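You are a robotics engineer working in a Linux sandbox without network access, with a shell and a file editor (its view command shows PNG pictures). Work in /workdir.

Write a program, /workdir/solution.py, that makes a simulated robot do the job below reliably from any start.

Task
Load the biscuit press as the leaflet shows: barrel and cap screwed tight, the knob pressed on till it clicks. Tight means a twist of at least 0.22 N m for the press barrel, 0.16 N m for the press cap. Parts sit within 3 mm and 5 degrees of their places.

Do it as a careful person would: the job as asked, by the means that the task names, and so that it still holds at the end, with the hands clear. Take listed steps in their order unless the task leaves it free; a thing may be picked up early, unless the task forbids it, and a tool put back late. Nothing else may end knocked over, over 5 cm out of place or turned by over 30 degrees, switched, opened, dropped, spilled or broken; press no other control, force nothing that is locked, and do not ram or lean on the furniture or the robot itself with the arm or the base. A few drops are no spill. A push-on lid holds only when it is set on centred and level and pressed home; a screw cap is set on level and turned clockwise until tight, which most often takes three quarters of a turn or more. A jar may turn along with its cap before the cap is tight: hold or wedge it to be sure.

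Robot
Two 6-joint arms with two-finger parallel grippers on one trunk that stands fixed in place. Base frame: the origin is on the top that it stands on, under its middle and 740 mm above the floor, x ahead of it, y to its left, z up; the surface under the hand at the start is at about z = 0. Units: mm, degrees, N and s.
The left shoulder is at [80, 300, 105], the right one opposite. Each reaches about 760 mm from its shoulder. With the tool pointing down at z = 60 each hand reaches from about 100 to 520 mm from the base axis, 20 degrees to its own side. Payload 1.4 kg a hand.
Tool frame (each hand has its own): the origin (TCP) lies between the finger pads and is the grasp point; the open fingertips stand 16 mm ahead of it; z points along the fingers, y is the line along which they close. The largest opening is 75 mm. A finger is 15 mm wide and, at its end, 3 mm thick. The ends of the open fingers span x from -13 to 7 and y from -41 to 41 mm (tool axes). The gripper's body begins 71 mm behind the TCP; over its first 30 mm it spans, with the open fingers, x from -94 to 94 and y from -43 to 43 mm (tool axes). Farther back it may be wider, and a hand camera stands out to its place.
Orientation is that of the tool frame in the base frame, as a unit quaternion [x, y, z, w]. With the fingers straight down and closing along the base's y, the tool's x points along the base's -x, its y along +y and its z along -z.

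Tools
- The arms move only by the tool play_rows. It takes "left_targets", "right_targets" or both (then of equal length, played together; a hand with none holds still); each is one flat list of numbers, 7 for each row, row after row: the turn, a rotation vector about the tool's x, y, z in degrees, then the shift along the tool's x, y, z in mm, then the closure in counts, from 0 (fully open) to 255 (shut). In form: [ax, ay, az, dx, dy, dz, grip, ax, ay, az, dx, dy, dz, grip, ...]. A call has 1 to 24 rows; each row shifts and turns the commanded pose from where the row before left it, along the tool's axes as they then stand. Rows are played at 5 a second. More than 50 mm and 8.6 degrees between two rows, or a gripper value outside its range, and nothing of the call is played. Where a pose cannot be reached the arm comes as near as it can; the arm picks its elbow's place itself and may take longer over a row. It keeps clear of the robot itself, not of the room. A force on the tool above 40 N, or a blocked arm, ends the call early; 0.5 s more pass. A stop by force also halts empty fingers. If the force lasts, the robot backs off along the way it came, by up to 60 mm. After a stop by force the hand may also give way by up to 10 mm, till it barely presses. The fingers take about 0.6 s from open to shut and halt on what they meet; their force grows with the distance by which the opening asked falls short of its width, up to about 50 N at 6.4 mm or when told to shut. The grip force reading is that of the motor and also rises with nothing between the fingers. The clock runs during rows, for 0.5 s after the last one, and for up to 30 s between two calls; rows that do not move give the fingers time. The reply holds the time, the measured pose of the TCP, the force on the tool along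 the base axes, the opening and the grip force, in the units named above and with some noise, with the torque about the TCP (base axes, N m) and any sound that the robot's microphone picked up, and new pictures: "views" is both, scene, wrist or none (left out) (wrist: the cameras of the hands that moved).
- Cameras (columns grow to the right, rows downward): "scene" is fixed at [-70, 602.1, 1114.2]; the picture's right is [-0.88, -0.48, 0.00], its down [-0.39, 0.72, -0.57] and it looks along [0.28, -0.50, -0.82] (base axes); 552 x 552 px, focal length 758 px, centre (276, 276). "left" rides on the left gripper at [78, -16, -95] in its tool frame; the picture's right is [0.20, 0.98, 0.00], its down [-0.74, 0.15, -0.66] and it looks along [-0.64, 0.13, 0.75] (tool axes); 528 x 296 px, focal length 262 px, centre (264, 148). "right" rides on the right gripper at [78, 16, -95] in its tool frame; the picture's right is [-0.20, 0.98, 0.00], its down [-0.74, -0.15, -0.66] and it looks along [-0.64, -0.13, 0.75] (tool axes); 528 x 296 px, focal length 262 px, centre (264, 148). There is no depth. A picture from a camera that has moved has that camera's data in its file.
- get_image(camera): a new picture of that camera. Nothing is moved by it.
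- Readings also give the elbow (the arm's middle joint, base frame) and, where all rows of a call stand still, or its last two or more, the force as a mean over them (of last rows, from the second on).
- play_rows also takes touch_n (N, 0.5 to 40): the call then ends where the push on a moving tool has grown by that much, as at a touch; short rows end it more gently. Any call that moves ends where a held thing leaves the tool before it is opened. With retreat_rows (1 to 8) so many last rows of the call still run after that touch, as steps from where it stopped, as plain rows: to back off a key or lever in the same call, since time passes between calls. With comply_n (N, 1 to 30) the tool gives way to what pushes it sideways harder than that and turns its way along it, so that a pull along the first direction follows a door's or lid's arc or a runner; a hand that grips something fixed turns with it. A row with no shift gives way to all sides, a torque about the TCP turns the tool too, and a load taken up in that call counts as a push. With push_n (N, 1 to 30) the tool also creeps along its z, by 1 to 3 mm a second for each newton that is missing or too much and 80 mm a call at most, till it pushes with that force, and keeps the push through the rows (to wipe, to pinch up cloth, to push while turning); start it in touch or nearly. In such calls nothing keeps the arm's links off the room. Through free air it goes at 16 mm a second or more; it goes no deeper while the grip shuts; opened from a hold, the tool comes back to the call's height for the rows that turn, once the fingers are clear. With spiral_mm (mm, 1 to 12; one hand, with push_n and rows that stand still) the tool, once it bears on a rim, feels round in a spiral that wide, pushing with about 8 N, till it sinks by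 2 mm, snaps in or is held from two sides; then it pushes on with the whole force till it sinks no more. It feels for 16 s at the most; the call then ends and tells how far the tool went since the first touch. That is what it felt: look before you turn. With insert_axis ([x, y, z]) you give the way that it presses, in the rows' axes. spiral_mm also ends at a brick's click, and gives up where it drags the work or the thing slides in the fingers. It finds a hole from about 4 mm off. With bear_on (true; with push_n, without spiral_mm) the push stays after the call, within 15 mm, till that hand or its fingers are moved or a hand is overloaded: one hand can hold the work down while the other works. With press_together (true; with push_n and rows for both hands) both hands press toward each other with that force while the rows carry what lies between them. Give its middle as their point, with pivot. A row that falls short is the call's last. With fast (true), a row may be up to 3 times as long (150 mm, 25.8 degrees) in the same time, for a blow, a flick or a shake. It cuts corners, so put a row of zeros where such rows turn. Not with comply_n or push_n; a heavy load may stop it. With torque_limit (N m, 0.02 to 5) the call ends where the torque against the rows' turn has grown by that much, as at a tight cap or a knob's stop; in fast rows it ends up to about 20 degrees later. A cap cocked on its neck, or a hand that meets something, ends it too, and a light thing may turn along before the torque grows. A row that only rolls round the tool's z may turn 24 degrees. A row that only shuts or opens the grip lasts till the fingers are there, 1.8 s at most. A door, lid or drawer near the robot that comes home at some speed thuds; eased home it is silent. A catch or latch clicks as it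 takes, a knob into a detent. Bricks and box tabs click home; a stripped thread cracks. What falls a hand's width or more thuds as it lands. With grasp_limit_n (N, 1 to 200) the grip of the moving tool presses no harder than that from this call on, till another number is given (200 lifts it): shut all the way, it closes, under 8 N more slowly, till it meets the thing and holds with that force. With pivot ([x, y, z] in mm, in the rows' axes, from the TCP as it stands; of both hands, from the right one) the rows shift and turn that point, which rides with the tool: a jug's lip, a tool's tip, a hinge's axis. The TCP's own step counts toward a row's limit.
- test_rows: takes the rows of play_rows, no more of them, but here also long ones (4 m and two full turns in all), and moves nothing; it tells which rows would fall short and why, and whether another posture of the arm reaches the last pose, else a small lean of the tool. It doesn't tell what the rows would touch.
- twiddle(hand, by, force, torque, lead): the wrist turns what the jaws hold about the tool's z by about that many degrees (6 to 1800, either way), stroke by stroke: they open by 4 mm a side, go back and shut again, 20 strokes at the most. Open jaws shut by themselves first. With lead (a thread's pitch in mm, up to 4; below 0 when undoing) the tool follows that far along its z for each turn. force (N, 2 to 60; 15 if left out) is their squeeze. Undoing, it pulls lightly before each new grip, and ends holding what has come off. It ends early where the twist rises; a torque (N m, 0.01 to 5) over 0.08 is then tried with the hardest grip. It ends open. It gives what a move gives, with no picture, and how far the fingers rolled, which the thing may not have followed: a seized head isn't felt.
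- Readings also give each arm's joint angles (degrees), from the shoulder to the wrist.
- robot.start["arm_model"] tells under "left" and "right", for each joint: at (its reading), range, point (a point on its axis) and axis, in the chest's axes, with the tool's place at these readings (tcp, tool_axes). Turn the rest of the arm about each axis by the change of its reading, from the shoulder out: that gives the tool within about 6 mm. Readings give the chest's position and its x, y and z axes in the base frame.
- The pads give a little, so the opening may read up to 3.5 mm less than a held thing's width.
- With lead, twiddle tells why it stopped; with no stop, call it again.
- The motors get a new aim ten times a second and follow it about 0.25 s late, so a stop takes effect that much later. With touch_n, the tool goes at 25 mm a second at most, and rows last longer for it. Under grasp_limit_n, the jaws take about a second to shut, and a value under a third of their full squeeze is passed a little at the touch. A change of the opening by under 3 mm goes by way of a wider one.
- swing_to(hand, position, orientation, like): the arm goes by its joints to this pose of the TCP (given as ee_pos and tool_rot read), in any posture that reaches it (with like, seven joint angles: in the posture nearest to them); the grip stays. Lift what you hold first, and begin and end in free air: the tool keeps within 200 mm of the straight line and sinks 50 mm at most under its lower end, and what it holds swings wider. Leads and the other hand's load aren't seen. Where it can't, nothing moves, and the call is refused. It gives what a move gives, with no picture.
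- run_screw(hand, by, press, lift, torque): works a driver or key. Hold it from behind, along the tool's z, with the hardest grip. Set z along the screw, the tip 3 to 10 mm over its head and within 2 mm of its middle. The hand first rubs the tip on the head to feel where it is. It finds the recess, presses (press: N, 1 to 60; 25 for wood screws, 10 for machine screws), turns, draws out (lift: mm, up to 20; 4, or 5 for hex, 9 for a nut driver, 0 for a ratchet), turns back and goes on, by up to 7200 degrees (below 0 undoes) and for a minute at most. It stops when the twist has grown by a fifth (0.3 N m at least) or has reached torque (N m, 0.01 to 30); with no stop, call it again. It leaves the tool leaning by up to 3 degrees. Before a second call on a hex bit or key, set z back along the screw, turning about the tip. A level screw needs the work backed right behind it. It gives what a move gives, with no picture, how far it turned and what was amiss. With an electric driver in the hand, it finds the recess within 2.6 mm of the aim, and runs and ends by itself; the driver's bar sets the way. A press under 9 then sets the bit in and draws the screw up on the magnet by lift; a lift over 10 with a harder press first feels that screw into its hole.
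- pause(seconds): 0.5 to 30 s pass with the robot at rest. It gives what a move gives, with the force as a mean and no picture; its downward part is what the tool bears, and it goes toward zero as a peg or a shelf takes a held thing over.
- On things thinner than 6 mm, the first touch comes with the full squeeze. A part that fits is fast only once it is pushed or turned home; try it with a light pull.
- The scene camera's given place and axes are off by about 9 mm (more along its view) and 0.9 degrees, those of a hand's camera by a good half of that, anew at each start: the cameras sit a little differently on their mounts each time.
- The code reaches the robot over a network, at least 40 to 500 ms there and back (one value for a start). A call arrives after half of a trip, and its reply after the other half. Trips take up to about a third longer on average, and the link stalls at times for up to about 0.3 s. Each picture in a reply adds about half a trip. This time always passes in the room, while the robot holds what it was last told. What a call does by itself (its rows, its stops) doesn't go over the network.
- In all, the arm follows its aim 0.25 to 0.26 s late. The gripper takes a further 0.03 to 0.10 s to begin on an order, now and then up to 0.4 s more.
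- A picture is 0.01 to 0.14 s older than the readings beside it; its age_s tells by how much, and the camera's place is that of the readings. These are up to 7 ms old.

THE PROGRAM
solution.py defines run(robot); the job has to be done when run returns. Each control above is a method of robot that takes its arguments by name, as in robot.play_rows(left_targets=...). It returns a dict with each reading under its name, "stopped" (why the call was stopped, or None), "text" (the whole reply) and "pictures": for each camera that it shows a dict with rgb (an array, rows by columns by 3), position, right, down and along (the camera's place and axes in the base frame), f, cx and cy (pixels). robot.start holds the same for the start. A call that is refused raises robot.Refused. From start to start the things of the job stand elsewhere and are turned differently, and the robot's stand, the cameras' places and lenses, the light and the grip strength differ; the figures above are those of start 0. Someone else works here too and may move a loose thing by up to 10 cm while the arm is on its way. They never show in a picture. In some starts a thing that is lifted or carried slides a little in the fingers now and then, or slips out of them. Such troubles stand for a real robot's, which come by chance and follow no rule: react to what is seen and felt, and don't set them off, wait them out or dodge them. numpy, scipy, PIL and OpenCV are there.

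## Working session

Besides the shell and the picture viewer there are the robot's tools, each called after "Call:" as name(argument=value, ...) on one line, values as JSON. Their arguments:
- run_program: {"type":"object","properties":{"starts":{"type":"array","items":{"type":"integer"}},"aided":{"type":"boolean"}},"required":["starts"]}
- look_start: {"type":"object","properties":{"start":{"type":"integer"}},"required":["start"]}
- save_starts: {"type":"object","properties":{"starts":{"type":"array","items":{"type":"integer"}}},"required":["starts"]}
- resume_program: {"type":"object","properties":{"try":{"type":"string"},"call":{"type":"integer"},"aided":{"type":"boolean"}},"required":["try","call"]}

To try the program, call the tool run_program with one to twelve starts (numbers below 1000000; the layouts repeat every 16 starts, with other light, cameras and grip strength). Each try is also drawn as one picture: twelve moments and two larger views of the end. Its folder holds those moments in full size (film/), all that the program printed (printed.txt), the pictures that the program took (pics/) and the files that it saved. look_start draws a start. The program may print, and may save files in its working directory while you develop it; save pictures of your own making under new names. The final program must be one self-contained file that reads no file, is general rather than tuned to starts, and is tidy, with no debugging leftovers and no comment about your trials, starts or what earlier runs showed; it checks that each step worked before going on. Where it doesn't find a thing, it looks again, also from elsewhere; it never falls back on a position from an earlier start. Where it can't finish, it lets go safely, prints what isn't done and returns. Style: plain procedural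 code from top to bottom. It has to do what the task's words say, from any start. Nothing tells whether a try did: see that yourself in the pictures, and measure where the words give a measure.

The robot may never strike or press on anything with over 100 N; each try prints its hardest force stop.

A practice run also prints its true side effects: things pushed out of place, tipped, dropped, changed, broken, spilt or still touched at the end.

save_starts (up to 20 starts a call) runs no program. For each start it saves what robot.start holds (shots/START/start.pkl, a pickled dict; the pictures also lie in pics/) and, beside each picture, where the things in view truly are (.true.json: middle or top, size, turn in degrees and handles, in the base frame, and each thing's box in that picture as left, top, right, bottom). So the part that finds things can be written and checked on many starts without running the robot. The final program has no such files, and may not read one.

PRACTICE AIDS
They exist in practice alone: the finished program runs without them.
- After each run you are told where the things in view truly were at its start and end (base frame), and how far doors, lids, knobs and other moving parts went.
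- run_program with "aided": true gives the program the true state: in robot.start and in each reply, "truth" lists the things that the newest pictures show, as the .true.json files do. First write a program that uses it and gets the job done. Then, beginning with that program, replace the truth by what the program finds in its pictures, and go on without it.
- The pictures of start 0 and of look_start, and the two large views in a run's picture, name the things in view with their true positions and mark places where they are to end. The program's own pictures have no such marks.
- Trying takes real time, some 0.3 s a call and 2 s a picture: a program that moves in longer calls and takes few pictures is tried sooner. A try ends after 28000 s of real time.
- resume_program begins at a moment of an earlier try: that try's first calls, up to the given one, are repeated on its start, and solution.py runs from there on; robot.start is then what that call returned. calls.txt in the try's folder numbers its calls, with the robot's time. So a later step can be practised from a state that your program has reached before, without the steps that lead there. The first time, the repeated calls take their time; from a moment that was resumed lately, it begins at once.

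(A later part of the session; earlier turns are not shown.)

View /tmp/v/a.png

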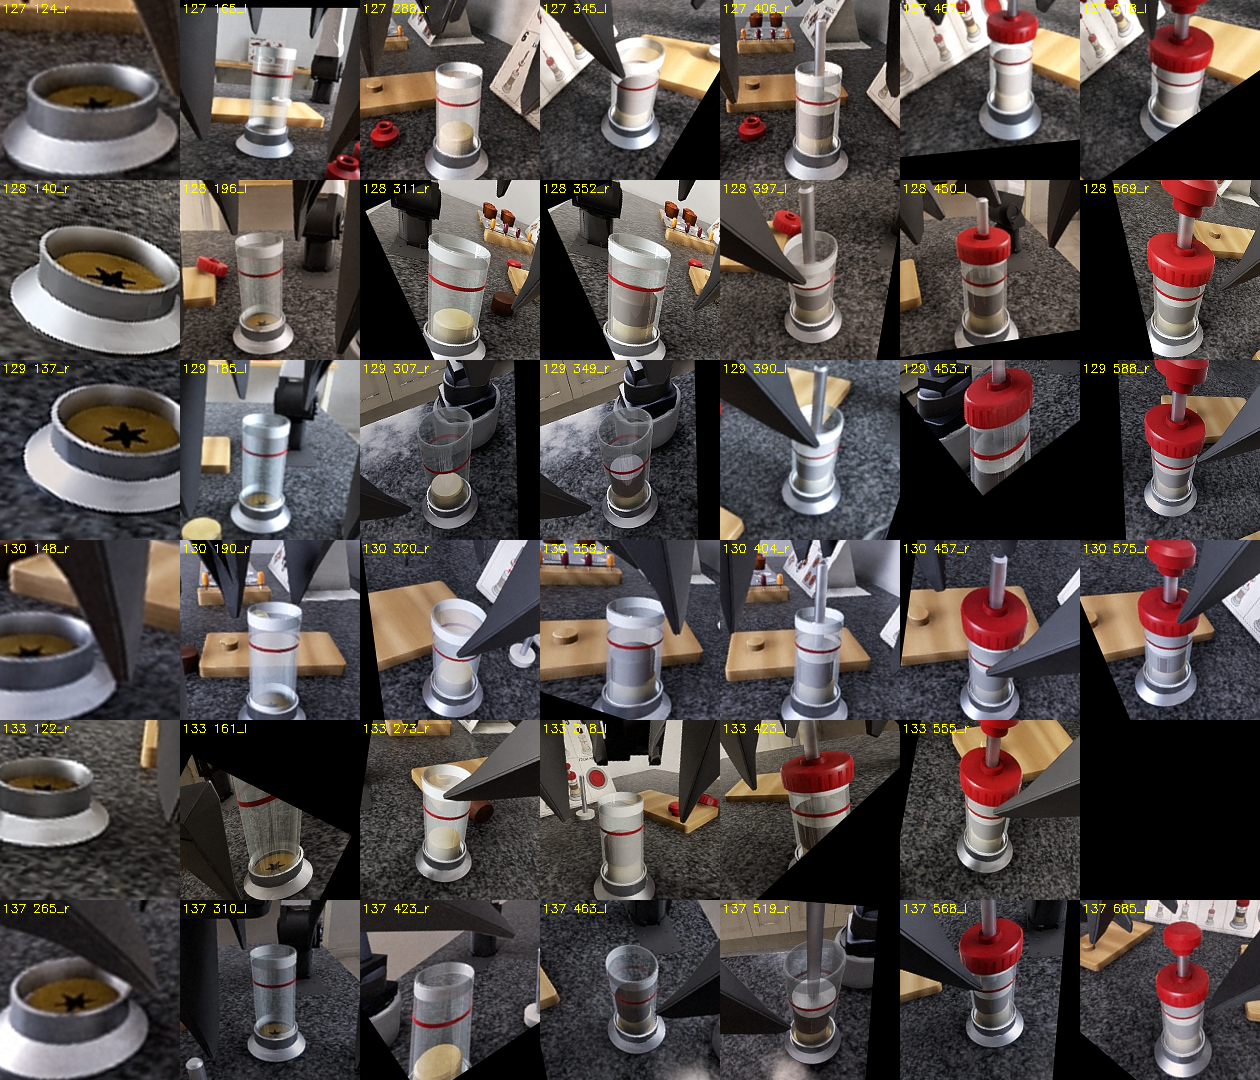

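View /workdir/runs/065_start136/film.png

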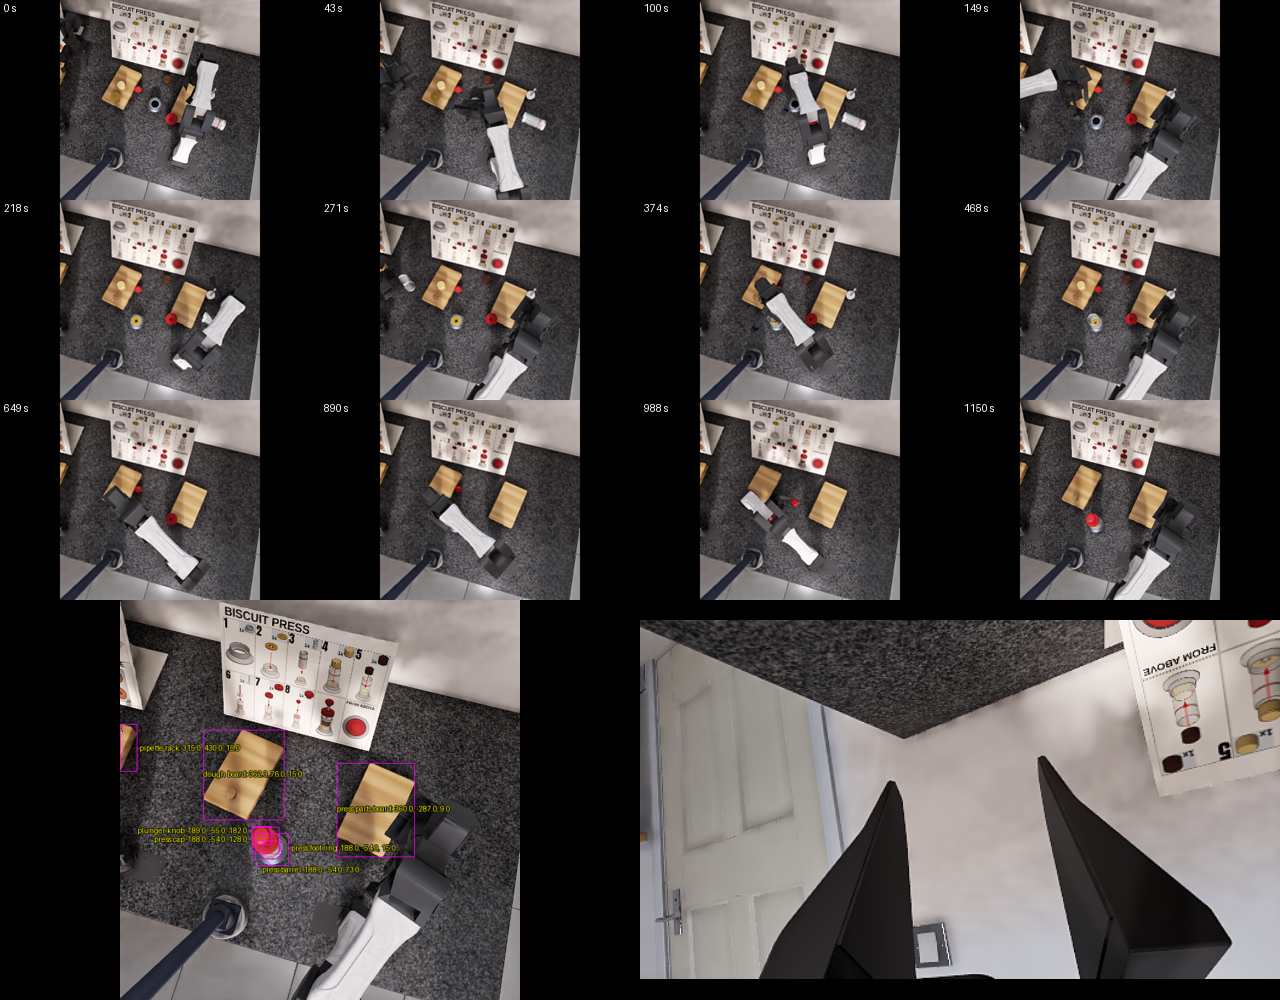

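Call:
run_program(starts=[138,139,140,141,142,143,144,145,146,147,148,149], aided=false)

```text
start 138: the program ran to its end; ended at 812 s after 540 calls; force stops 0; side effects: none; picture: runs/066_start138/film.png
truly, at the start (base frame, mm): press foot ring middle [329.0, 139.0, 15.0], turned -25.0 degrees; star disc middle [300.0, 332.0, 31.0], turned -84.0 degrees; plain dough roll middle [462.0, 205.0, 15.0], turned 92.0 degrees; cocoa dough roll middle [208.0, 65.0, 15.0], turned -138.0 degrees; press plunger middle [266.0, -112.0, 71.0], turned 177.0 degrees; press barrel middle [447.0, -218.0, 26.0], turned 176.0 degrees; press cap middle [331.0, -33.0, 30.0], turned 38.0 degrees; plunger knob middle [460.0, 344.0, 31.0], turned -145.0 degrees; dough board middle [368.0, 339.0, 15.0], turned -84.0 degrees; press parts board middle [371.0, -62.0, 9.0], turned -98.0 degrees; biscuit press leaflet middle [621.0, 122.0, 133.0], turned -89.0 degrees; apple juice pipette middle [380.0, 630.0, 37.0], turned -90.0 degrees; grape juice pipette middle [336.0, 629.0, 37.0], turned -90.0 degrees; grape juice pipette middle [292.0, 631.0, 37.0], turned -90.0 degrees; pipette rack middle [315.0, 630.0, 15.0], turned -90.0 degrees
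truly, at the end (base frame, mm): press plunger middle [152.0, -61.0, 130.0], turned -163.0 degrees; press cap middle [152.0, -61.0, 128.0], turned 58.0 degrees; plunger knob middle [152.0, -61.0, 182.0], turned 138.0 degrees; dough board middle [368.0, 339.0, 15.0], turned -84.0 degrees; apple juice pipette middle [248.0, 629.0, 37.0], turned -90.0 degrees; grape juice pipette middle [292.0, 631.0, 37.0], turned -90.0 degrees; grape juice pipette middle [336.0, 629.0, 37.0], turned -90.0 degrees; apple juice pipette middle [380.0, 630.0, 37.0], turned -90.0 degrees; pipette rack middle [315.0, 630.0, 15.0], turned -90.0 degrees; press parts board middle [371.0, -62.0, 9.0], turned -98.0 degrees
The press is loaded.

start 139: the program ran to its end; ended at 761 s after 493 calls; force stops 0; side effects: none; picture: runs/066_start139/film.png
truly, at the start (base frame, mm): press foot ring middle [428.0, 74.0, 15.0], turned 176.0 degrees; star disc middle [287.0, 250.0, 31.0], turned -90.0 degrees; plain dough roll middle [349.0, 354.0, 15.0], turned -114.0 degrees; cocoa dough roll middle [208.0, 166.0, 15.0], turned 160.0 degrees; press plunger middle [333.0, -167.0, 71.0], turned 40.0 degrees; press barrel middle [391.0, -69.0, 73.0], turned -161.0 degrees; press cap middle [312.0, 53.0, 12.0], turned 46.0 degrees; plunger knob middle [304.0, 134.0, 13.0], turned -68.0 degrees; dough board middle [355.0, 250.0, 15.0], turned -90.0 degrees; press parts board middle [358.0, -103.0, 9.0], turned -71.0 degrees; apple juice pipette middle [380.0, 580.0, 37.0], turned -90.0 degrees; grape juice pipette middle [336.0, 579.0, 37.0], turned -90.0 degrees; biscuit press leaflet middle [619.0, 80.0, 133.0], turned -93.0 degrees; pipette rack middle [315.0,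 580.0, 15.0], turned -90.0 degrees; four cup tin middle [315.0, 725.0, 14.0], turned -90.0 degrees
truly, at the end (base frame, mm): press foot ring middle [189.0, 60.0, 15.0], turned 107.0 degrees; plain dough roll middle [189.0, 58.0, 33.0], turned 115.0 degrees; cocoa dough roll middle [190.0, 58.0, 63.0], turned 163.0 degrees; press plunger middle [189.0, 61.0, 130.0], turned 27.0 degrees; press barrel middle [189.0, 60.0, 73.0], turned -173.0 degrees; press cap middle [189.0, 60.0, 128.0], turned 9.0 degrees; plunger knob middle [189.0, 61.0, 182.0], turned -94.0 degrees; dough board middle [355.0, 250.0, 15.0], turned -90.0 degrees; apple juice pipette middle [248.0, 579.0, 37.0], turned -90.0 degrees; grape juice pipette middle [292.0, 581.0, 37.0], turned -90.0 degrees; grape juice pipette middle [336.0, 579.0, 37.0], turned -90.0 degrees; apple juice pipette middle [380.0, 580.0, 37.0], turned -90.0 degrees; pipette rack middle [315.0, 580.0, 15.0], turned -90.0 degrees; press parts board middle [358.0, -103.0, 9.0], turned -71.0 degrees
The press is loaded.

start 140: the program ran to its end; ended at 926 s after 576 calls; force stops 0; side effects: none; picture: runs/066_start140/film.png
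truly, at the start (base frame, mm): press foot ring middle [315.0, 47.0, 15.0], turned 80.0 degrees; star disc middle [247.0, 236.0, 31.0], turned -79.0 degrees; plain dough roll middle [452.0, 289.0, 21.0], turned -99.0 degrees; cocoa dough roll middle [417.0, -127.0, 33.0], turned 39.0 degrees; press plunger middle [160.0, -75.0, 53.0], turned -51.0 degrees; press barrel middle [179.0, 28.0, 55.0], turned -92.0 degrees; press cap middle [382.0, -226.0, 22.0], turned -175.0 degrees; dough board middle [313.0, 249.0, 15.0], turned -79.0 degrees; press parts board middle [322.0, -129.0, 9.0], turned -96.0 degrees; biscuit press leaflet middle [570.0, 83.0, 133.0], turned -92.0 degrees
truly, at the end (base frame, mm): press foot ring middle [298.0, 56.0, 15.0], turned 38.0 degrees; press plunger middle [297.0, 57.0, 130.0], turned -27.0 degrees; press cap middle [298.0, 56.0, 128.0], turned -40.0 degrees; plunger knob middle [297.0, 57.0, 182.0], turned -139.0 degrees; dough board middle [313.0, 249.0, 15.0], turned -79.0 degrees; press parts board middle [322.0, -129.0, 9.0], turned -96.0 degrees; biscuit press leaflet middle [570.0, 83.0, 133.0], turned -92.0 degrees
Trying again, for the plain roll slipped out of the fingers
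The press is loaded.

start 141: the program ran to its end; ended at 951 s after 506 calls; force stops 0; side effects: none; picture: runs/066_start141/film.png
truly, at the start (base frame, mm): press foot ring middle [414.0, 84.0, 15.0], turned 92.0 degrees; star disc middle [285.0, 275.0, 31.0], turned -87.0 degrees; plain dough roll middle [218.0, 127.0, 15.0], turned 69.0 degrees; cocoa dough roll middle [481.0, 3.0, 15.0], turned -133.0 degrees; press plunger middle [191.0, 4.0, 53.0], turned 54.0 degrees; press barrel middle [194.0, -71.0, 55.0], turned 170.0 degrees; press cap middle [381.0, -197.0, 12.0], turned -62.0 degrees; plunger knob middle [378.0, 318.0, 31.0], turned 145.0 degrees; dough board middle [353.0, 278.0, 15.0], turned -87.0 degrees; press parts board middle [355.0, -90.0, 9.0], turned -90.0 degrees; biscuit press leaflet middle [610.0, 80.0, 133.0], turned -90.0 degrees; pipette rack middle [315.0, 580.0, 15.0], turned -90.0 degrees; apple juice pipette middle [248.0, 579.0, 37.0], turned -90.0 degrees; four cup tin middle [315.0, 725.0, 14.0], turned -90.0 degrees
truly, at the end (base frame, mm): press foot ring middle [138.0, 97.0, 15.0], turned -39.0 degrees; plain dough roll middle [138.0, 98.0, 33.0], turned 3.0 degrees; cocoa dough roll middle [140.0, 97.0, 63.0], turned -121.0 degrees; press plunger middle [138.0, 98.0, 130.0], turned 46.0 degrees; press barrel middle [138.0, 97.0, 73.0], turned 65.0 degrees; press cap middle [138.0, 97.0, 128.0], turned -52.0 degrees; plunger knob middle [138.0, 98.0, 182.0], turned 81.0 degrees; dough board middle [353.0, 278.0, 15.0], turned -87.0 degrees; apple juice pipette middle [248.0, 579.0, 37.0], turned -90.0 degrees; pipette rack middle [315.0, 580.0, 15.0], turned -90.0 degrees; press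 parts board middle [355.0, -90.0, 9.0], turned -90.0 degrees
The press is loaded.

start 142: the program ran to its end; ended at 1108 s after 720 calls; force stops 0; side effects: none; picture: runs/066_start142/film.png
truly, at the start (base frame, mm): press foot ring middle [184.0, -11.0, 15.0], turned -83.0 degrees; star disc middle [249.0, 201.0, 31.0], turned -59.0 degrees; plain dough roll middle [378.0, -41.0, 15.0], turned 125.0 degrees; cocoa dough roll middle [153.0, 79.0, 15.0], turned -174.0 degrees; press plunger middle [138.0, -104.0, 53.0], turned 2.0 degrees; press barrel middle [338.0, -247.0, 55.0], turned 152.0 degrees; press cap middle [194.0, -192.0, 24.0], turned -7.0 degrees; plunger knob middle [220.0, 320.0, 13.0], turned 144.0 degrees; dough board middle [307.0, 236.0, 15.0], turned -59.0 degrees; press parts board middle [305.0, -140.0, 9.0], turned -90.0 degrees; biscuit press leaflet middle [583.0, 124.0, 133.0], turned -90.0 degrees; apple juice pipette middle [330.0, 530.0, 37.0], turned -90.0 degrees; pipette rack middle [265.0, 530.0, 15.0], turned -90.0 degrees; four cup tin middle [265.0, 675.0, 14.0], turned -90.0 degrees; cake feeding leaflet middle [514.0, 725.0, 133.0], turned -90.0 degrees
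truly, at the end (base frame, mm): press foot ring middle [230.0, -4.0, 15.0], turned -144.0 degrees; star disc middle [231.0, -3.0, 17.0], turned -136.0 degrees; plain dough roll middle [230.0, -6.0, 33.0], turned 84.0 degrees; cocoa dough roll middle [231.0, -3.0, 63.0], turned -121.0 degrees; press plunger middle [231.0, -5.0, 130.0], turned -13.0 degrees; press barrel middle [230.0, -4.0, 73.0], turned 125.0 degrees; press cap middle [230.0, -4.0, 128.0], turned 31.0 degrees; plunger knob middle [231.0, -5.0, 182.0], turned 106.0 degrees; grape juice pipette middle [242.0, 531.0, 37.0], turned -90.0 degrees; grape juice pipette middle [286.0, 529.0, 37.0], turned -90.0 degrees; apple juice pipette middle [198.0, 529.0, 37.0], turned -90.0 degrees; dough board middle [307.0, 236.0, 15.0], turned -59.0 degrees; apple juice pipette middle [330.0, 530.0, 37.0], turned -90.0 degrees; pipette rack middle [265.0, 530.0, 15.0], turned -90.0 degrees; press parts board middle [305.0, -140.0, 9.0], turned -90.0 degrees; four cup tin middle [265.0, 675.0, 14.0], turned -90.0 degrees
Trying again, for the knob slipped out of the fingers
Trying again, for the knob slipped out of the fingers
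The press is loaded.

start 143: the program ran to its end; ended at 993 s after 587 calls; force stops 0; side effects: none; picture: runs/066_start143/film.png
truly, at the start (base frame, mm): press foot ring middle [307.0, 73.0, 15.0], turned 94.0 degrees; star disc middle [187.0, 250.0, 31.0], turned -90.0 degrees; plain dough roll middle [356.0, 351.0, 15.0], turned 134.0 degrees; cocoa dough roll middle [100.0, -27.0, 15.0], turned 123.0 degrees; press plunger middle [214.0, -162.0, 71.0], turned 30.0 degrees; press barrel middle [361.0, -129.0, 73.0], turned -54.0 degrees; press cap middle [123.0, 65.0, 12.0], turned 119.0 degrees; plunger knob middle [193.0, 110.0, 13.0], turned -160.0 degrees; dough board middle [255.0, 250.0, 15.0], turned -90.0 degrees; press parts board middle [256.0, -129.0, 9.0], turned -88.0 degrees; biscuit press leaflet middle [519.0, 19.0, 133.0], turned -88.0 degrees; pipette rack middle [215.0, 580.0, 15.0], turned -90.0 degrees; grape juice pipette middle [192.0, 581.0, 37.0], turned -90.0 degrees
truly, at the end (base frame, mm): press foot ring middle [269.0, 55.0, 15.0], turned 20.0 degrees; star disc middle [267.0, 55.0, 17.0], turned 159.0 degrees; plain dough roll middle [271.0, 55.0, 33.0], turned 36.0 degrees; cocoa dough roll middle [268.0, 54.0, 63.0], turned 10.0 degrees; press plunger middle [269.0, 55.0, 130.0], turned 51.0 degrees; press barrel middle [269.0, 55.0, 73.0], turned -103.0 degrees; press cap middle [269.0, 55.0, 128.0], turned 39.0 degrees; plunger knob middle [269.0, 55.0, 182.0], turned -64.0 degrees; dough board middle [255.0, 250.0, 15.0], turned -90.0 degrees; grape juice pipette middle [236.0, 579.0, 37.0], turned -90.0 degrees; apple juice pipette middle [280.0, 580.0, 37.0], turned -90.0 degrees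; grape juice pipette middle [192.0, 581.0, 37.0], turned -90.0 degrees; pipette rack middle [215.0, 580.0, 15.0], turned -90.0 degrees; press parts board middle [256.0, -129.0, 9.0], turned -88.0 degrees; biscuit press leaflet middle [519.0, 19.0, 133.0], turned -88.0 degrees
Trying again, for the disc slipped out of the fingers
The press is loaded.

start 144: the program ran to its end; ended at 949 s after 551 calls; force stops 0; side effects: none; picture: runs/066_start144/film.png
truly, at the start (base frame, mm): press foot ring middle [340.0, 52.0, 15.0], turned -86.0 degrees; plain dough roll middle [377.0, 298.0, 15.0], turned -104.0 degrees; cocoa dough roll middle [223.0, 49.0, 15.0], turned 54.0 degrees; press plunger middle [397.0, -160.0, 71.0], turned 151.0 degrees; press barrel middle [245.0, -30.0, 55.0], turned 64.0 degrees; press cap middle [266.0, -245.0, 25.0], turned 173.0 degrees; plunger knob middle [285.0, 279.0, 13.0], turned 89.0 degrees; dough board middle [375.0, 194.0, 15.0], turned -90.0 degrees; press parts board middle [359.0, -174.0, 9.0], turned -76.0 degrees; apple juice pipette middle [380.0, 530.0, 37.0], turned -90.0 degrees; grape juice pipette middle [336.0, 529.0, 37.0], turned -90.0 degrees; grape juice pipette middle [292.0, 531.0, 37.0], turned -90.0 degrees; pipette rack middle [315.0, 530.0, 15.0], turned -90.0 degrees; apple juice pipette middle [248.0, 529.0, 37.0], turned -90.0 degrees; biscuit press leaflet middle [622.0, 22.0, 133.0], turned -91.0 degrees; four cup tin middle [315.0, 675.0, 14.0], turned -90.0 degrees
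truly, at the end (base frame, mm): press foot ring middle [148.0, -61.0, 15.0], turned -151.0 degrees; plain dough roll middle [147.0, -60.0, 33.0], turned 171.0 degrees; cocoa dough roll middle [147.0, -59.0, 63.0], turned 55.0 degrees; press plunger middle [148.0, -62.0, 130.0], turned -166.0 degrees; press barrel middle [148.0, -61.0, 73.0], turned 38.0 degrees; press cap middle [148.0, -61.0, 128.0], turned 174.0 degrees; plunger knob middle [148.0, -62.0, 182.0], turned 100.0 degrees; apple juice pipette middle [248.0, 529.0, 37.0], turned -90.0 degrees; grape juice pipette middle [292.0, 531.0, 37.0], turned -90.0 degrees; grape juice pipette middle [336.0, 529.0, 37.0], turned -90.0 degrees; apple juice pipette middle [380.0, 530.0, 37.0], turned -90.0 degrees; pipette rack middle [315.0, 530.0, 15.0], turned -90.0 degrees; dough board middle [375.0, 194.0, 15.0], turned -90.0 degrees; press parts board middle [359.0, -174.0, 9.0], turned -76.0 degrees; four cup tin middle [315.0, 675.0, 14.0], turned -90.0 degrees
Trying again, for the plain roll is not where it was
The press is loaded.

start 145: the program ran to its end; ended at 976 s after 548 calls; force stops 0; side effects: none; picture: runs/066_start145/film.png
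truly, at the start (base frame, mm): press foot ring middle [221.0, -108.0, 15.0], turned 98.0 degrees; star disc middle [231.0, 102.0, 31.0], turned -91.0 degrees; plain dough roll middle [224.0, 4.0, 15.0], turned -71.0 degrees; cocoa dough roll middle [288.0, 207.0, 15.0], turned -81.0 degrees; press plunger middle [366.0, -337.0, 53.0], turned -108.0 degrees; press barrel middle [316.0, -129.0, 55.0], turned -5.0 degrees; press cap middle [373.0, -27.0, 12.0], turned 8.0 degrees; plunger knob middle [396.0, -130.0, 13.0], turned 65.0 degrees; press parts board middle [305.0, -240.0, 9.0], turned -90.0 degrees; apple juice pipette middle [330.0, 430.0, 37.0], turned -90.0 degrees; pipette rack middle [265.0, 430.0, 15.0], turned -90.0 degrees; dough board middle [299.0, 101.0, 15.0], turned -91.0 degrees; biscuit press leaflet middle [563.0, -44.0, 133.0], turned -90.0 degrees; cake feeding leaflet middle [514.0, 625.0, 133.0], turned -90.0 degrees
truly, at the end (base frame, mm): press foot ring middle [138.0, -62.0, 15.0], turned 45.0 degrees; plain dough roll middle [138.0, -60.0, 33.0], turned -90.0 degrees; cocoa dough roll middle [137.0, -62.0, 63.0], turned 134.0 degrees; press plunger middle [139.0, -62.0, 130.0], turned -43.0 degrees; press barrel middle [138.0, -62.0, 73.0], turned -35.0 degrees; press cap middle [138.0, -62.0, 128.0], turned 29.0 degrees; plunger knob middle [139.0, -62.0, 182.0], turned 37.0 degrees; pipette rack middle [265.0, 430.0, 15.0], turned -90.0 degrees; press parts board middle [305.0, -240.0, 9.0], turned -90.0 degrees; dough board middle [299.0, 101.0, 15.0], turned -91.0 degrees
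Trying again, for an arm fell short of its aim
The press is loaded.

start 146: the program ran to its end; ended at 1079 s after 595 calls; force stops 0; side effects: none; picture: runs/066_start146/film.png
truly, at the start (base frame, mm): press foot ring middle [136.0, 69.0, 15.0], turned 2.0 degrees; star disc middle [182.0, 219.0, 31.0], turned -96.0 degrees; plain dough roll middle [245.0, 320.0, 21.0], turned 174.0 degrees; cocoa dough roll middle [114.0, 192.0, 15.0], turned 104.0 degrees; press plunger middle [374.0, 62.0, 53.0], turned -176.0 degrees; press barrel middle [196.0, -146.0, 73.0], turned -161.0 degrees; press cap middle [90.0, -103.0, 12.0], turned 160.0 degrees; plunger knob middle [350.0, -84.0, 13.0], turned -47.0 degrees; press parts board middle [265.0, -176.0, 9.0], turned -87.0 degrees; dough board middle [250.0, 212.0, 15.0], turned -96.0 degrees; biscuit press leaflet middle [519.0, 30.0, 133.0], turned -92.0 degrees; grape juice pipette middle [236.0, 529.0, 37.0], turned -90.0 degrees; pipette rack middle [215.0, 530.0, 15.0], turned -90.0 degrees; grape juice pipette middle [192.0, 531.0, 37.0], turned -90.0 degrees; apple juice pipette middle [148.0, 529.0, 37.0], turned -90.0 degrees; four cup tin middle [215.0, 675.0, 14.0], turned -90.0 degrees
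truly, at the end (base frame, mm): press foot ring middle [219.0, 77.0, 15.0], turned -104.0 degrees; star disc middle [219.0, 76.0, 17.0], turned 66.0 degrees; plain dough roll middle [218.0, 76.0, 33.0], turned 105.0 degrees; cocoa dough roll middle [220.0, 78.0, 63.0], turned -65.0 degrees; press plunger middle [219.0, 76.0, 130.0], turned -175.0 degrees; press barrel middle [219.0, 77.0, 73.0], turned 90.0 degrees; press cap middle [219.0, 77.0, 128.0], turned -133.0 degrees; plunger knob middle [219.0, 76.0, 182.0], turned -51.0 degrees; dough board middle [250.0, 212.0, 15.0], turned -96.0 degrees; grape juice pipette middle [236.0, 529.0, 37.0], turned -90.0 degrees; apple juice pipette middle [280.0, 530.0, 37.0], turned -90.0 degrees; grape juice pipette middle [192.0, 531.0, 37.0], turned -90.0 degrees; apple juice pipette middle [148.0, 529.0, 37.0], turned -90.0 degrees; pipette rack middle [215.0, 530.0, 15.0], turned -90.0 degrees; press parts board middle [265.0, -176.0, 9.0], turned -87.0 degrees; four cup tin middle [215.0, 675.0, 14.0], turned -90.0 degrees
Trying again, for the plain roll slipped out of the fingers
Trying again, for the cocoa roll slipped out of the fingers
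Trying again, for the left arm has no free way
The left hand is not clear yet, for the left arm has no free way
The press is loaded.

start 147: the program ran to its end; ended at 875 s after 544 calls; force stops 0; side effects: none; picture: runs/066_start147/film.png
truly, at the start (base frame, mm): press foot ring middle [243.0, 10.0, 15.0], turned 44.0 degrees; star disc middle [201.0, 213.0, 31.0], turned -98.0 degrees; plain dough roll middle [140.0, 60.0, 15.0], turned -176.0 degrees; cocoa dough roll middle [100.0, 178.0, 15.0], turned -32.0 degrees; press plunger middle [233.0, -136.0, 71.0], turned 47.0 degrees; press barrel middle [354.0, -27.0, 55.0], turned -19.0 degrees; press cap middle [246.0, -251.0, 12.0], turned -43.0 degrees; plunger knob middle [220.0, 303.0, 13.0], turned 15.0 degrees; dough board middle [269.0, 203.0, 15.0], turned -98.0 degrees; press parts board middle [255.0, -140.0, 9.0], turned -90.0 degrees; apple juice pipette middle [280.0, 530.0, 37.0], turned -90.0 degrees; grape juice pipette middle [236.0, 529.0, 37.0], turned -90.0 degrees; biscuit press leaflet middle [519.0, -7.0, 133.0], turned -92.0 degrees; pipette rack middle [215.0, 530.0, 15.0], turned -90.0 degrees; grape juice pipette middle [192.0, 531.0, 37.0], turned -90.0 degrees; apple juice pipette middle [148.0, 529.0, 37.0], turned -90.0 degrees
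truly, at the end (base frame, mm): press foot ring middle [249.0, 85.0, 15.0], turned -40.0 degrees; star disc middle [248.0, 84.0, 17.0], turned -111.0 degrees; plain dough roll middle [249.0, 85.0, 33.0], turned -88.0 degrees; cocoa dough roll middle [250.0, 84.0, 63.0], turned -114.0 degrees; press plunger middle [249.0, 84.0, 130.0], turned 74.0 degrees; press barrel middle [249.0, 85.0, 73.0], turned -44.0 degrees; press cap middle [249.0, 85.0, 128.0], turned -14.0 degrees; plunger knob middle [249.0, 84.0, 182.0], turned 2.0 degrees; grape juice pipette middle [236.0, 529.0, 37.0], turned -90.0 degrees; apple juice pipette middle [280.0, 530.0, 37.0], turned -90.0 degrees; grape juice pipette middle [192.0, 531.0, 37.0], turned -90.0 degrees; dough board middle [269.0, 203.0, 15.0], turned -98.0 degrees; apple juice pipette middle [148.0, 529.0, 37.0], turned -90.0 degrees; pipette rack middle [215.0, 530.0, 15.0], turned -90.0 degrees; press parts board middle [255.0, -140.0, 9.0], turned -90.0 degrees; four cup tin middle [215.0, 675.0, 14.0], turned -90.0 degrees
Trying again, for the ring is not where it was
The press is loaded.

start 148: the program ran to its end; ended at 1052 s after 537 calls; force stops 0; side effects: none; picture: runs/066_start148/film.png
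truly, at the start (base frame, mm): press foot ring middle [364.0, -15.0, 15.0], turned -78.0 degrees; star disc middle [280.0, 138.0, 31.0], turned -79.0 degrees; plain dough roll middle [492.0, 101.0, 21.0], turned 78.0 degrees; cocoa dough roll middle [456.0, -92.0, 15.0], turned 109.0 degrees; press plunger middle [207.0, -151.0, 53.0], turned -128.0 degrees; press barrel middle [386.0, -295.0, 55.0], turned 106.0 degrees; press cap middle [312.0, -132.0, 30.0], turned 78.0 degrees; plunger knob middle [264.0, -49.0, 13.0], turned 42.0 degrees; press parts board middle [355.0, -190.0, 9.0], turned -90.0 degrees; dough board middle [347.0, 151.0, 15.0], turned -79.0 degrees; apple juice pipette middle [380.0, 480.0, 37.0], turned -90.0 degrees; pipette rack middle [315.0, 480.0, 15.0], turned -90.0 degrees; biscuit press leaflet middle [615.0, -4.0, 133.0], turned -89.0 degrees; cake feeding leaflet middle [564.0, 675.0, 133.0], turned -90.0 degrees
truly, at the end (base frame, mm): press foot ring middle [186.0, 84.0, 15.0], turned -136.0 degrees; star disc middle [186.0, 83.0, 17.0], turned -110.0 degrees; plain dough roll middle [184.0, 84.0, 33.0], turned -155.0 degrees; cocoa dough roll middle [187.0, 83.0, 63.0], turned 100.0 degrees; press plunger middle [186.0, 84.0, 130.0], turned -127.0 degrees; press barrel middle [186.0, 84.0, 73.0], turned 144.0 degrees; press cap middle [186.0, 84.0, 128.0], turned 60.0 degrees; plunger knob middle [186.0, 84.0, 182.0], turned 88.0 degrees; press parts board middle [355.0, -190.0, 9.0], turned -90.0 degrees; dough board middle [347.0, 151.0, 15.0], turned -79.0 degrees
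Trying again, for the ring is not where it was
The press is loaded.

start 149: the program ran to its end; ended at 850 s after 517 calls; force stops 0; side effects: none; picture: runs/066_start149/film.png
truly, at the start (base frame, mm): press foot ring middle [261.0, 52.0, 15.0], turned 179.0 degrees; plain dough roll middle [336.0, 293.0, 33.0], turned 112.0 degrees; cocoa dough roll middle [265.0, 132.0, 21.0], turned -173.0 degrees; press plunger middle [414.0, -20.0, 53.0], turned -45.0 degrees; press barrel middle [147.0, -84.0, 55.0], turned 99.0 degrees; press cap middle [245.0, -269.0, 25.0], turned -116.0 degrees; plunger knob middle [246.0, -155.0, 31.0], turned 162.0 degrees; dough board middle [301.0, 248.0, 15.0], turned -80.0 degrees; press parts board middle [310.0, -189.0, 9.0], turned -89.0 degrees; biscuit press leaflet middle [583.0, 36.0, 133.0], turned -90.0 degrees; cake feeding leaflet middle [514.0, 725.0, 133.0], turned -90.0 degrees
truly, at the end (base frame, mm): press foot ring middle [188.0, 60.0, 15.0], turned 129.0 degrees; cocoa dough roll middle [189.0, 58.0, 63.0], turned -69.0 degrees; press plunger middle [188.0, 60.0, 130.0], turned -38.0 degrees; press barrel middle [188.0, 60.0, 73.0], turned 42.0 degrees; press cap middle [188.0, 60.0, 128.0], turned 5.0 degrees; plunger knob middle [188.0, 60.0, 182.0], turned 177.0 degrees; dough board middle [301.0, 248.0, 15.0], turned -80.0 degrees; press parts board middle [310.0, -189.0, 9.0], turned -89.0 degrees
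The press is loaded.
```

```bash
cd /workdir/dev; python3 stages.py 066 138:152:-61 139:189:60 140:298:56 141:138:97 144:148:-61 145:138:-62 149:188:60; cp /tmp/m.png /tmp/v/a.png; cd ..; cmp solution.py dev/cache/solution_v2.py && cmp solution.py runs/066_start149/solution.py && echo "solution.py is the tested file"; grep -c "" solution.py; grep -l slipped runs/06[56]_*/printed.txt | sed 's/.*start//;s/\/.*//' | tr '\n' ' '; echo; cat runs/06[56]_*/printed.txt | sort | uniq -c | sort -rn; grep -nE "^\s*#|  # " solution.py | grep -v -- "-----" | cut -c1-130
```

```text
[7, 7, 7, 7, 7, 8, 7]
solution.py is the tested file
2252
126 132 137 140 142 143 146 
     24 The press is loaded.
      3 Trying again, for the ring is not where it was
      3 Trying again, for the plain roll slipped out of the fingers
      2 Trying again, for the ring slipped out of the fingers
      2 Trying again, for the knob slipped out of the fingers
      2 Trying again, for the disc slipped out of the fingers
      2 Trying again, for an arm fell short of its aim
      2 The right hand is not clear yet, for the right arm has no free way
      1 Trying again, for the right arm has no free way
      1 Trying again, for the plain roll is not where it was
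      1 Trying again, for the left arm has no free way
      1 Trying again, for the knob cannot be put down as it is held
      1 Trying again, for the cocoa roll slipped out of the fingers
      1 Trying again, for something is in the way of the knob
      1 The left hand is not clear yet, for the left arm has no free way
24:S = {}  # all that the program knows: the robot, its calibration, the things
91:# How an arm differs from its readings: joint offsets (6), the camera's shift (3)
92:# and turn (3) on its mount, the give of the joints under weight (3), and the
93:# tilt (2) and shift (3) of the arm's foot.
190:SOFTNESS = np.degrees(1 / np.array([80.0, 80, 80, 10, 10, 10]))  # of the joints, in degrees for a N m
406:MAP_SHAPE = (720, 1280)  # a cell a millimetre; rows along x, columns along y
683:# Each part is round. Its section is a polygon of (radius, height) corners.
696:RED_LINE = (76.5, 79.5)  # the heights of its edges on the barrel
698:BASES = (*BOARDS, "stand")  # what parts may rest on; the disc's stand is on a board
703:# What a part takes up, as cylinders of (radius, from height, to height).
897:TRUNK = [(0, 0, 56, 45), (0, 0, 40, 800)]  # upright cylinders of (x, y, radius, height)
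898:FOOT_BLOCK = (44.0, 204.0, 55.0)  # what the robot keeps clear of under each arm
899:SHYNESS = 10.0  # how far the arms keep from the robot, unless a part lies too near it
901:BEYOND_HEIGHT = 120.0  # the hands keep this high where the table is not known to be free
903:PLAN = np.moveaxis(np.mgrid[-96:640:CELL, -600:560:CELL], 0, -1)  # the places (x, y) of a plan's cells
1103:# Colours against the table's grey, as ranges of hue (degrees), strength and lightness.
1114:# The tilts, in degrees from upright, at which each part can come to rest.
1339:# Joint angles, alike for both arms, from which the hand cameras look down on the whole table.
1380:# How a part is gripped: its width there, the force, and points on its axis as (height, how far ahead of the TCP).
1391:# Heights of a part's foot over the table: where it enters the press, where it is let go, and its place.
1401:HOVER = 16.0  # over the entry, for a last look
1402:FINGERTIP = 16.0  # ahead of the TCP
1403:BACK = 45.0  # from a grasp, along the fingers
1404:SHOVE = 60  # how far a part is pushed at a time
1556:FOUND = 0.3  # the fit at which a part is taken as found
1557:STILL_THERE = 0.15  # the fit at which it is taken to be where it was
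1832:GENTLE = 3.5  # N, the push with which a part is led in
1993:# The twist (N m) at which turning ends, well over what is asked, and the push (N) that keeps the ring in place.
1996:RUN_IN = 540.0  # degrees that are turned with a light push
1997:LAST_TUG = (14.0, 1.2)  # degrees that are added once a part is tight, and how much harder the push is then
```

View /tmp/v/a.png

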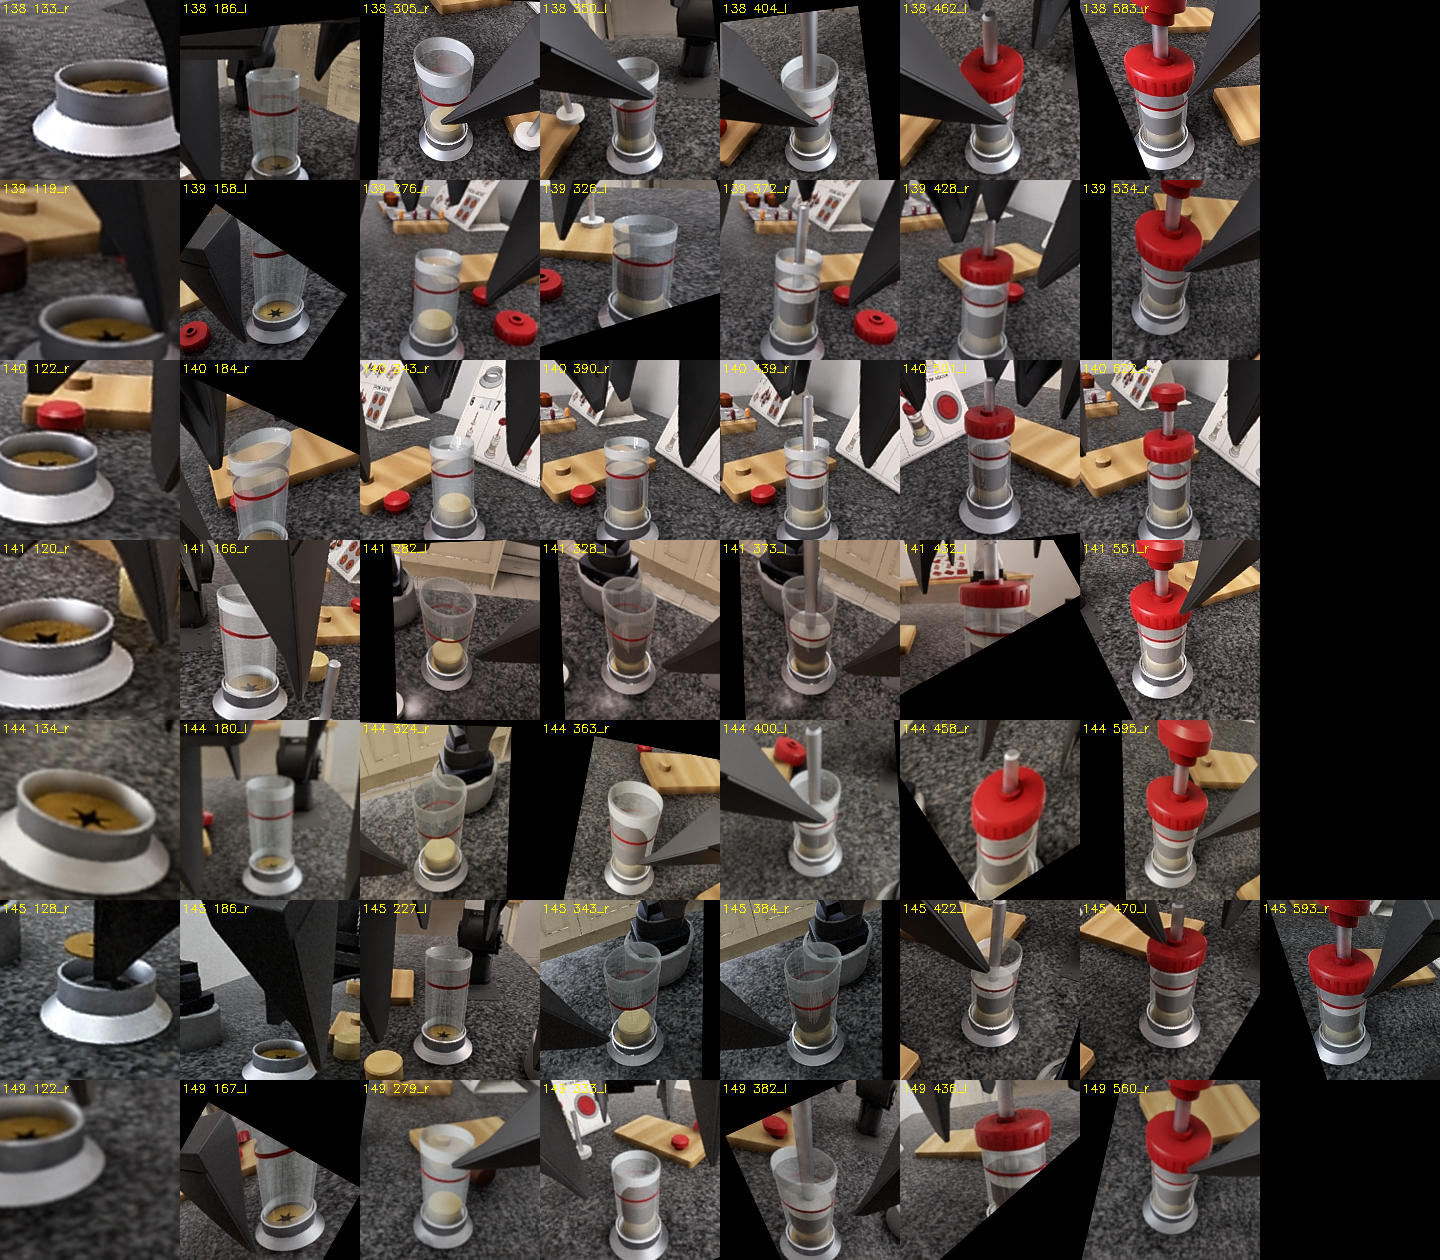

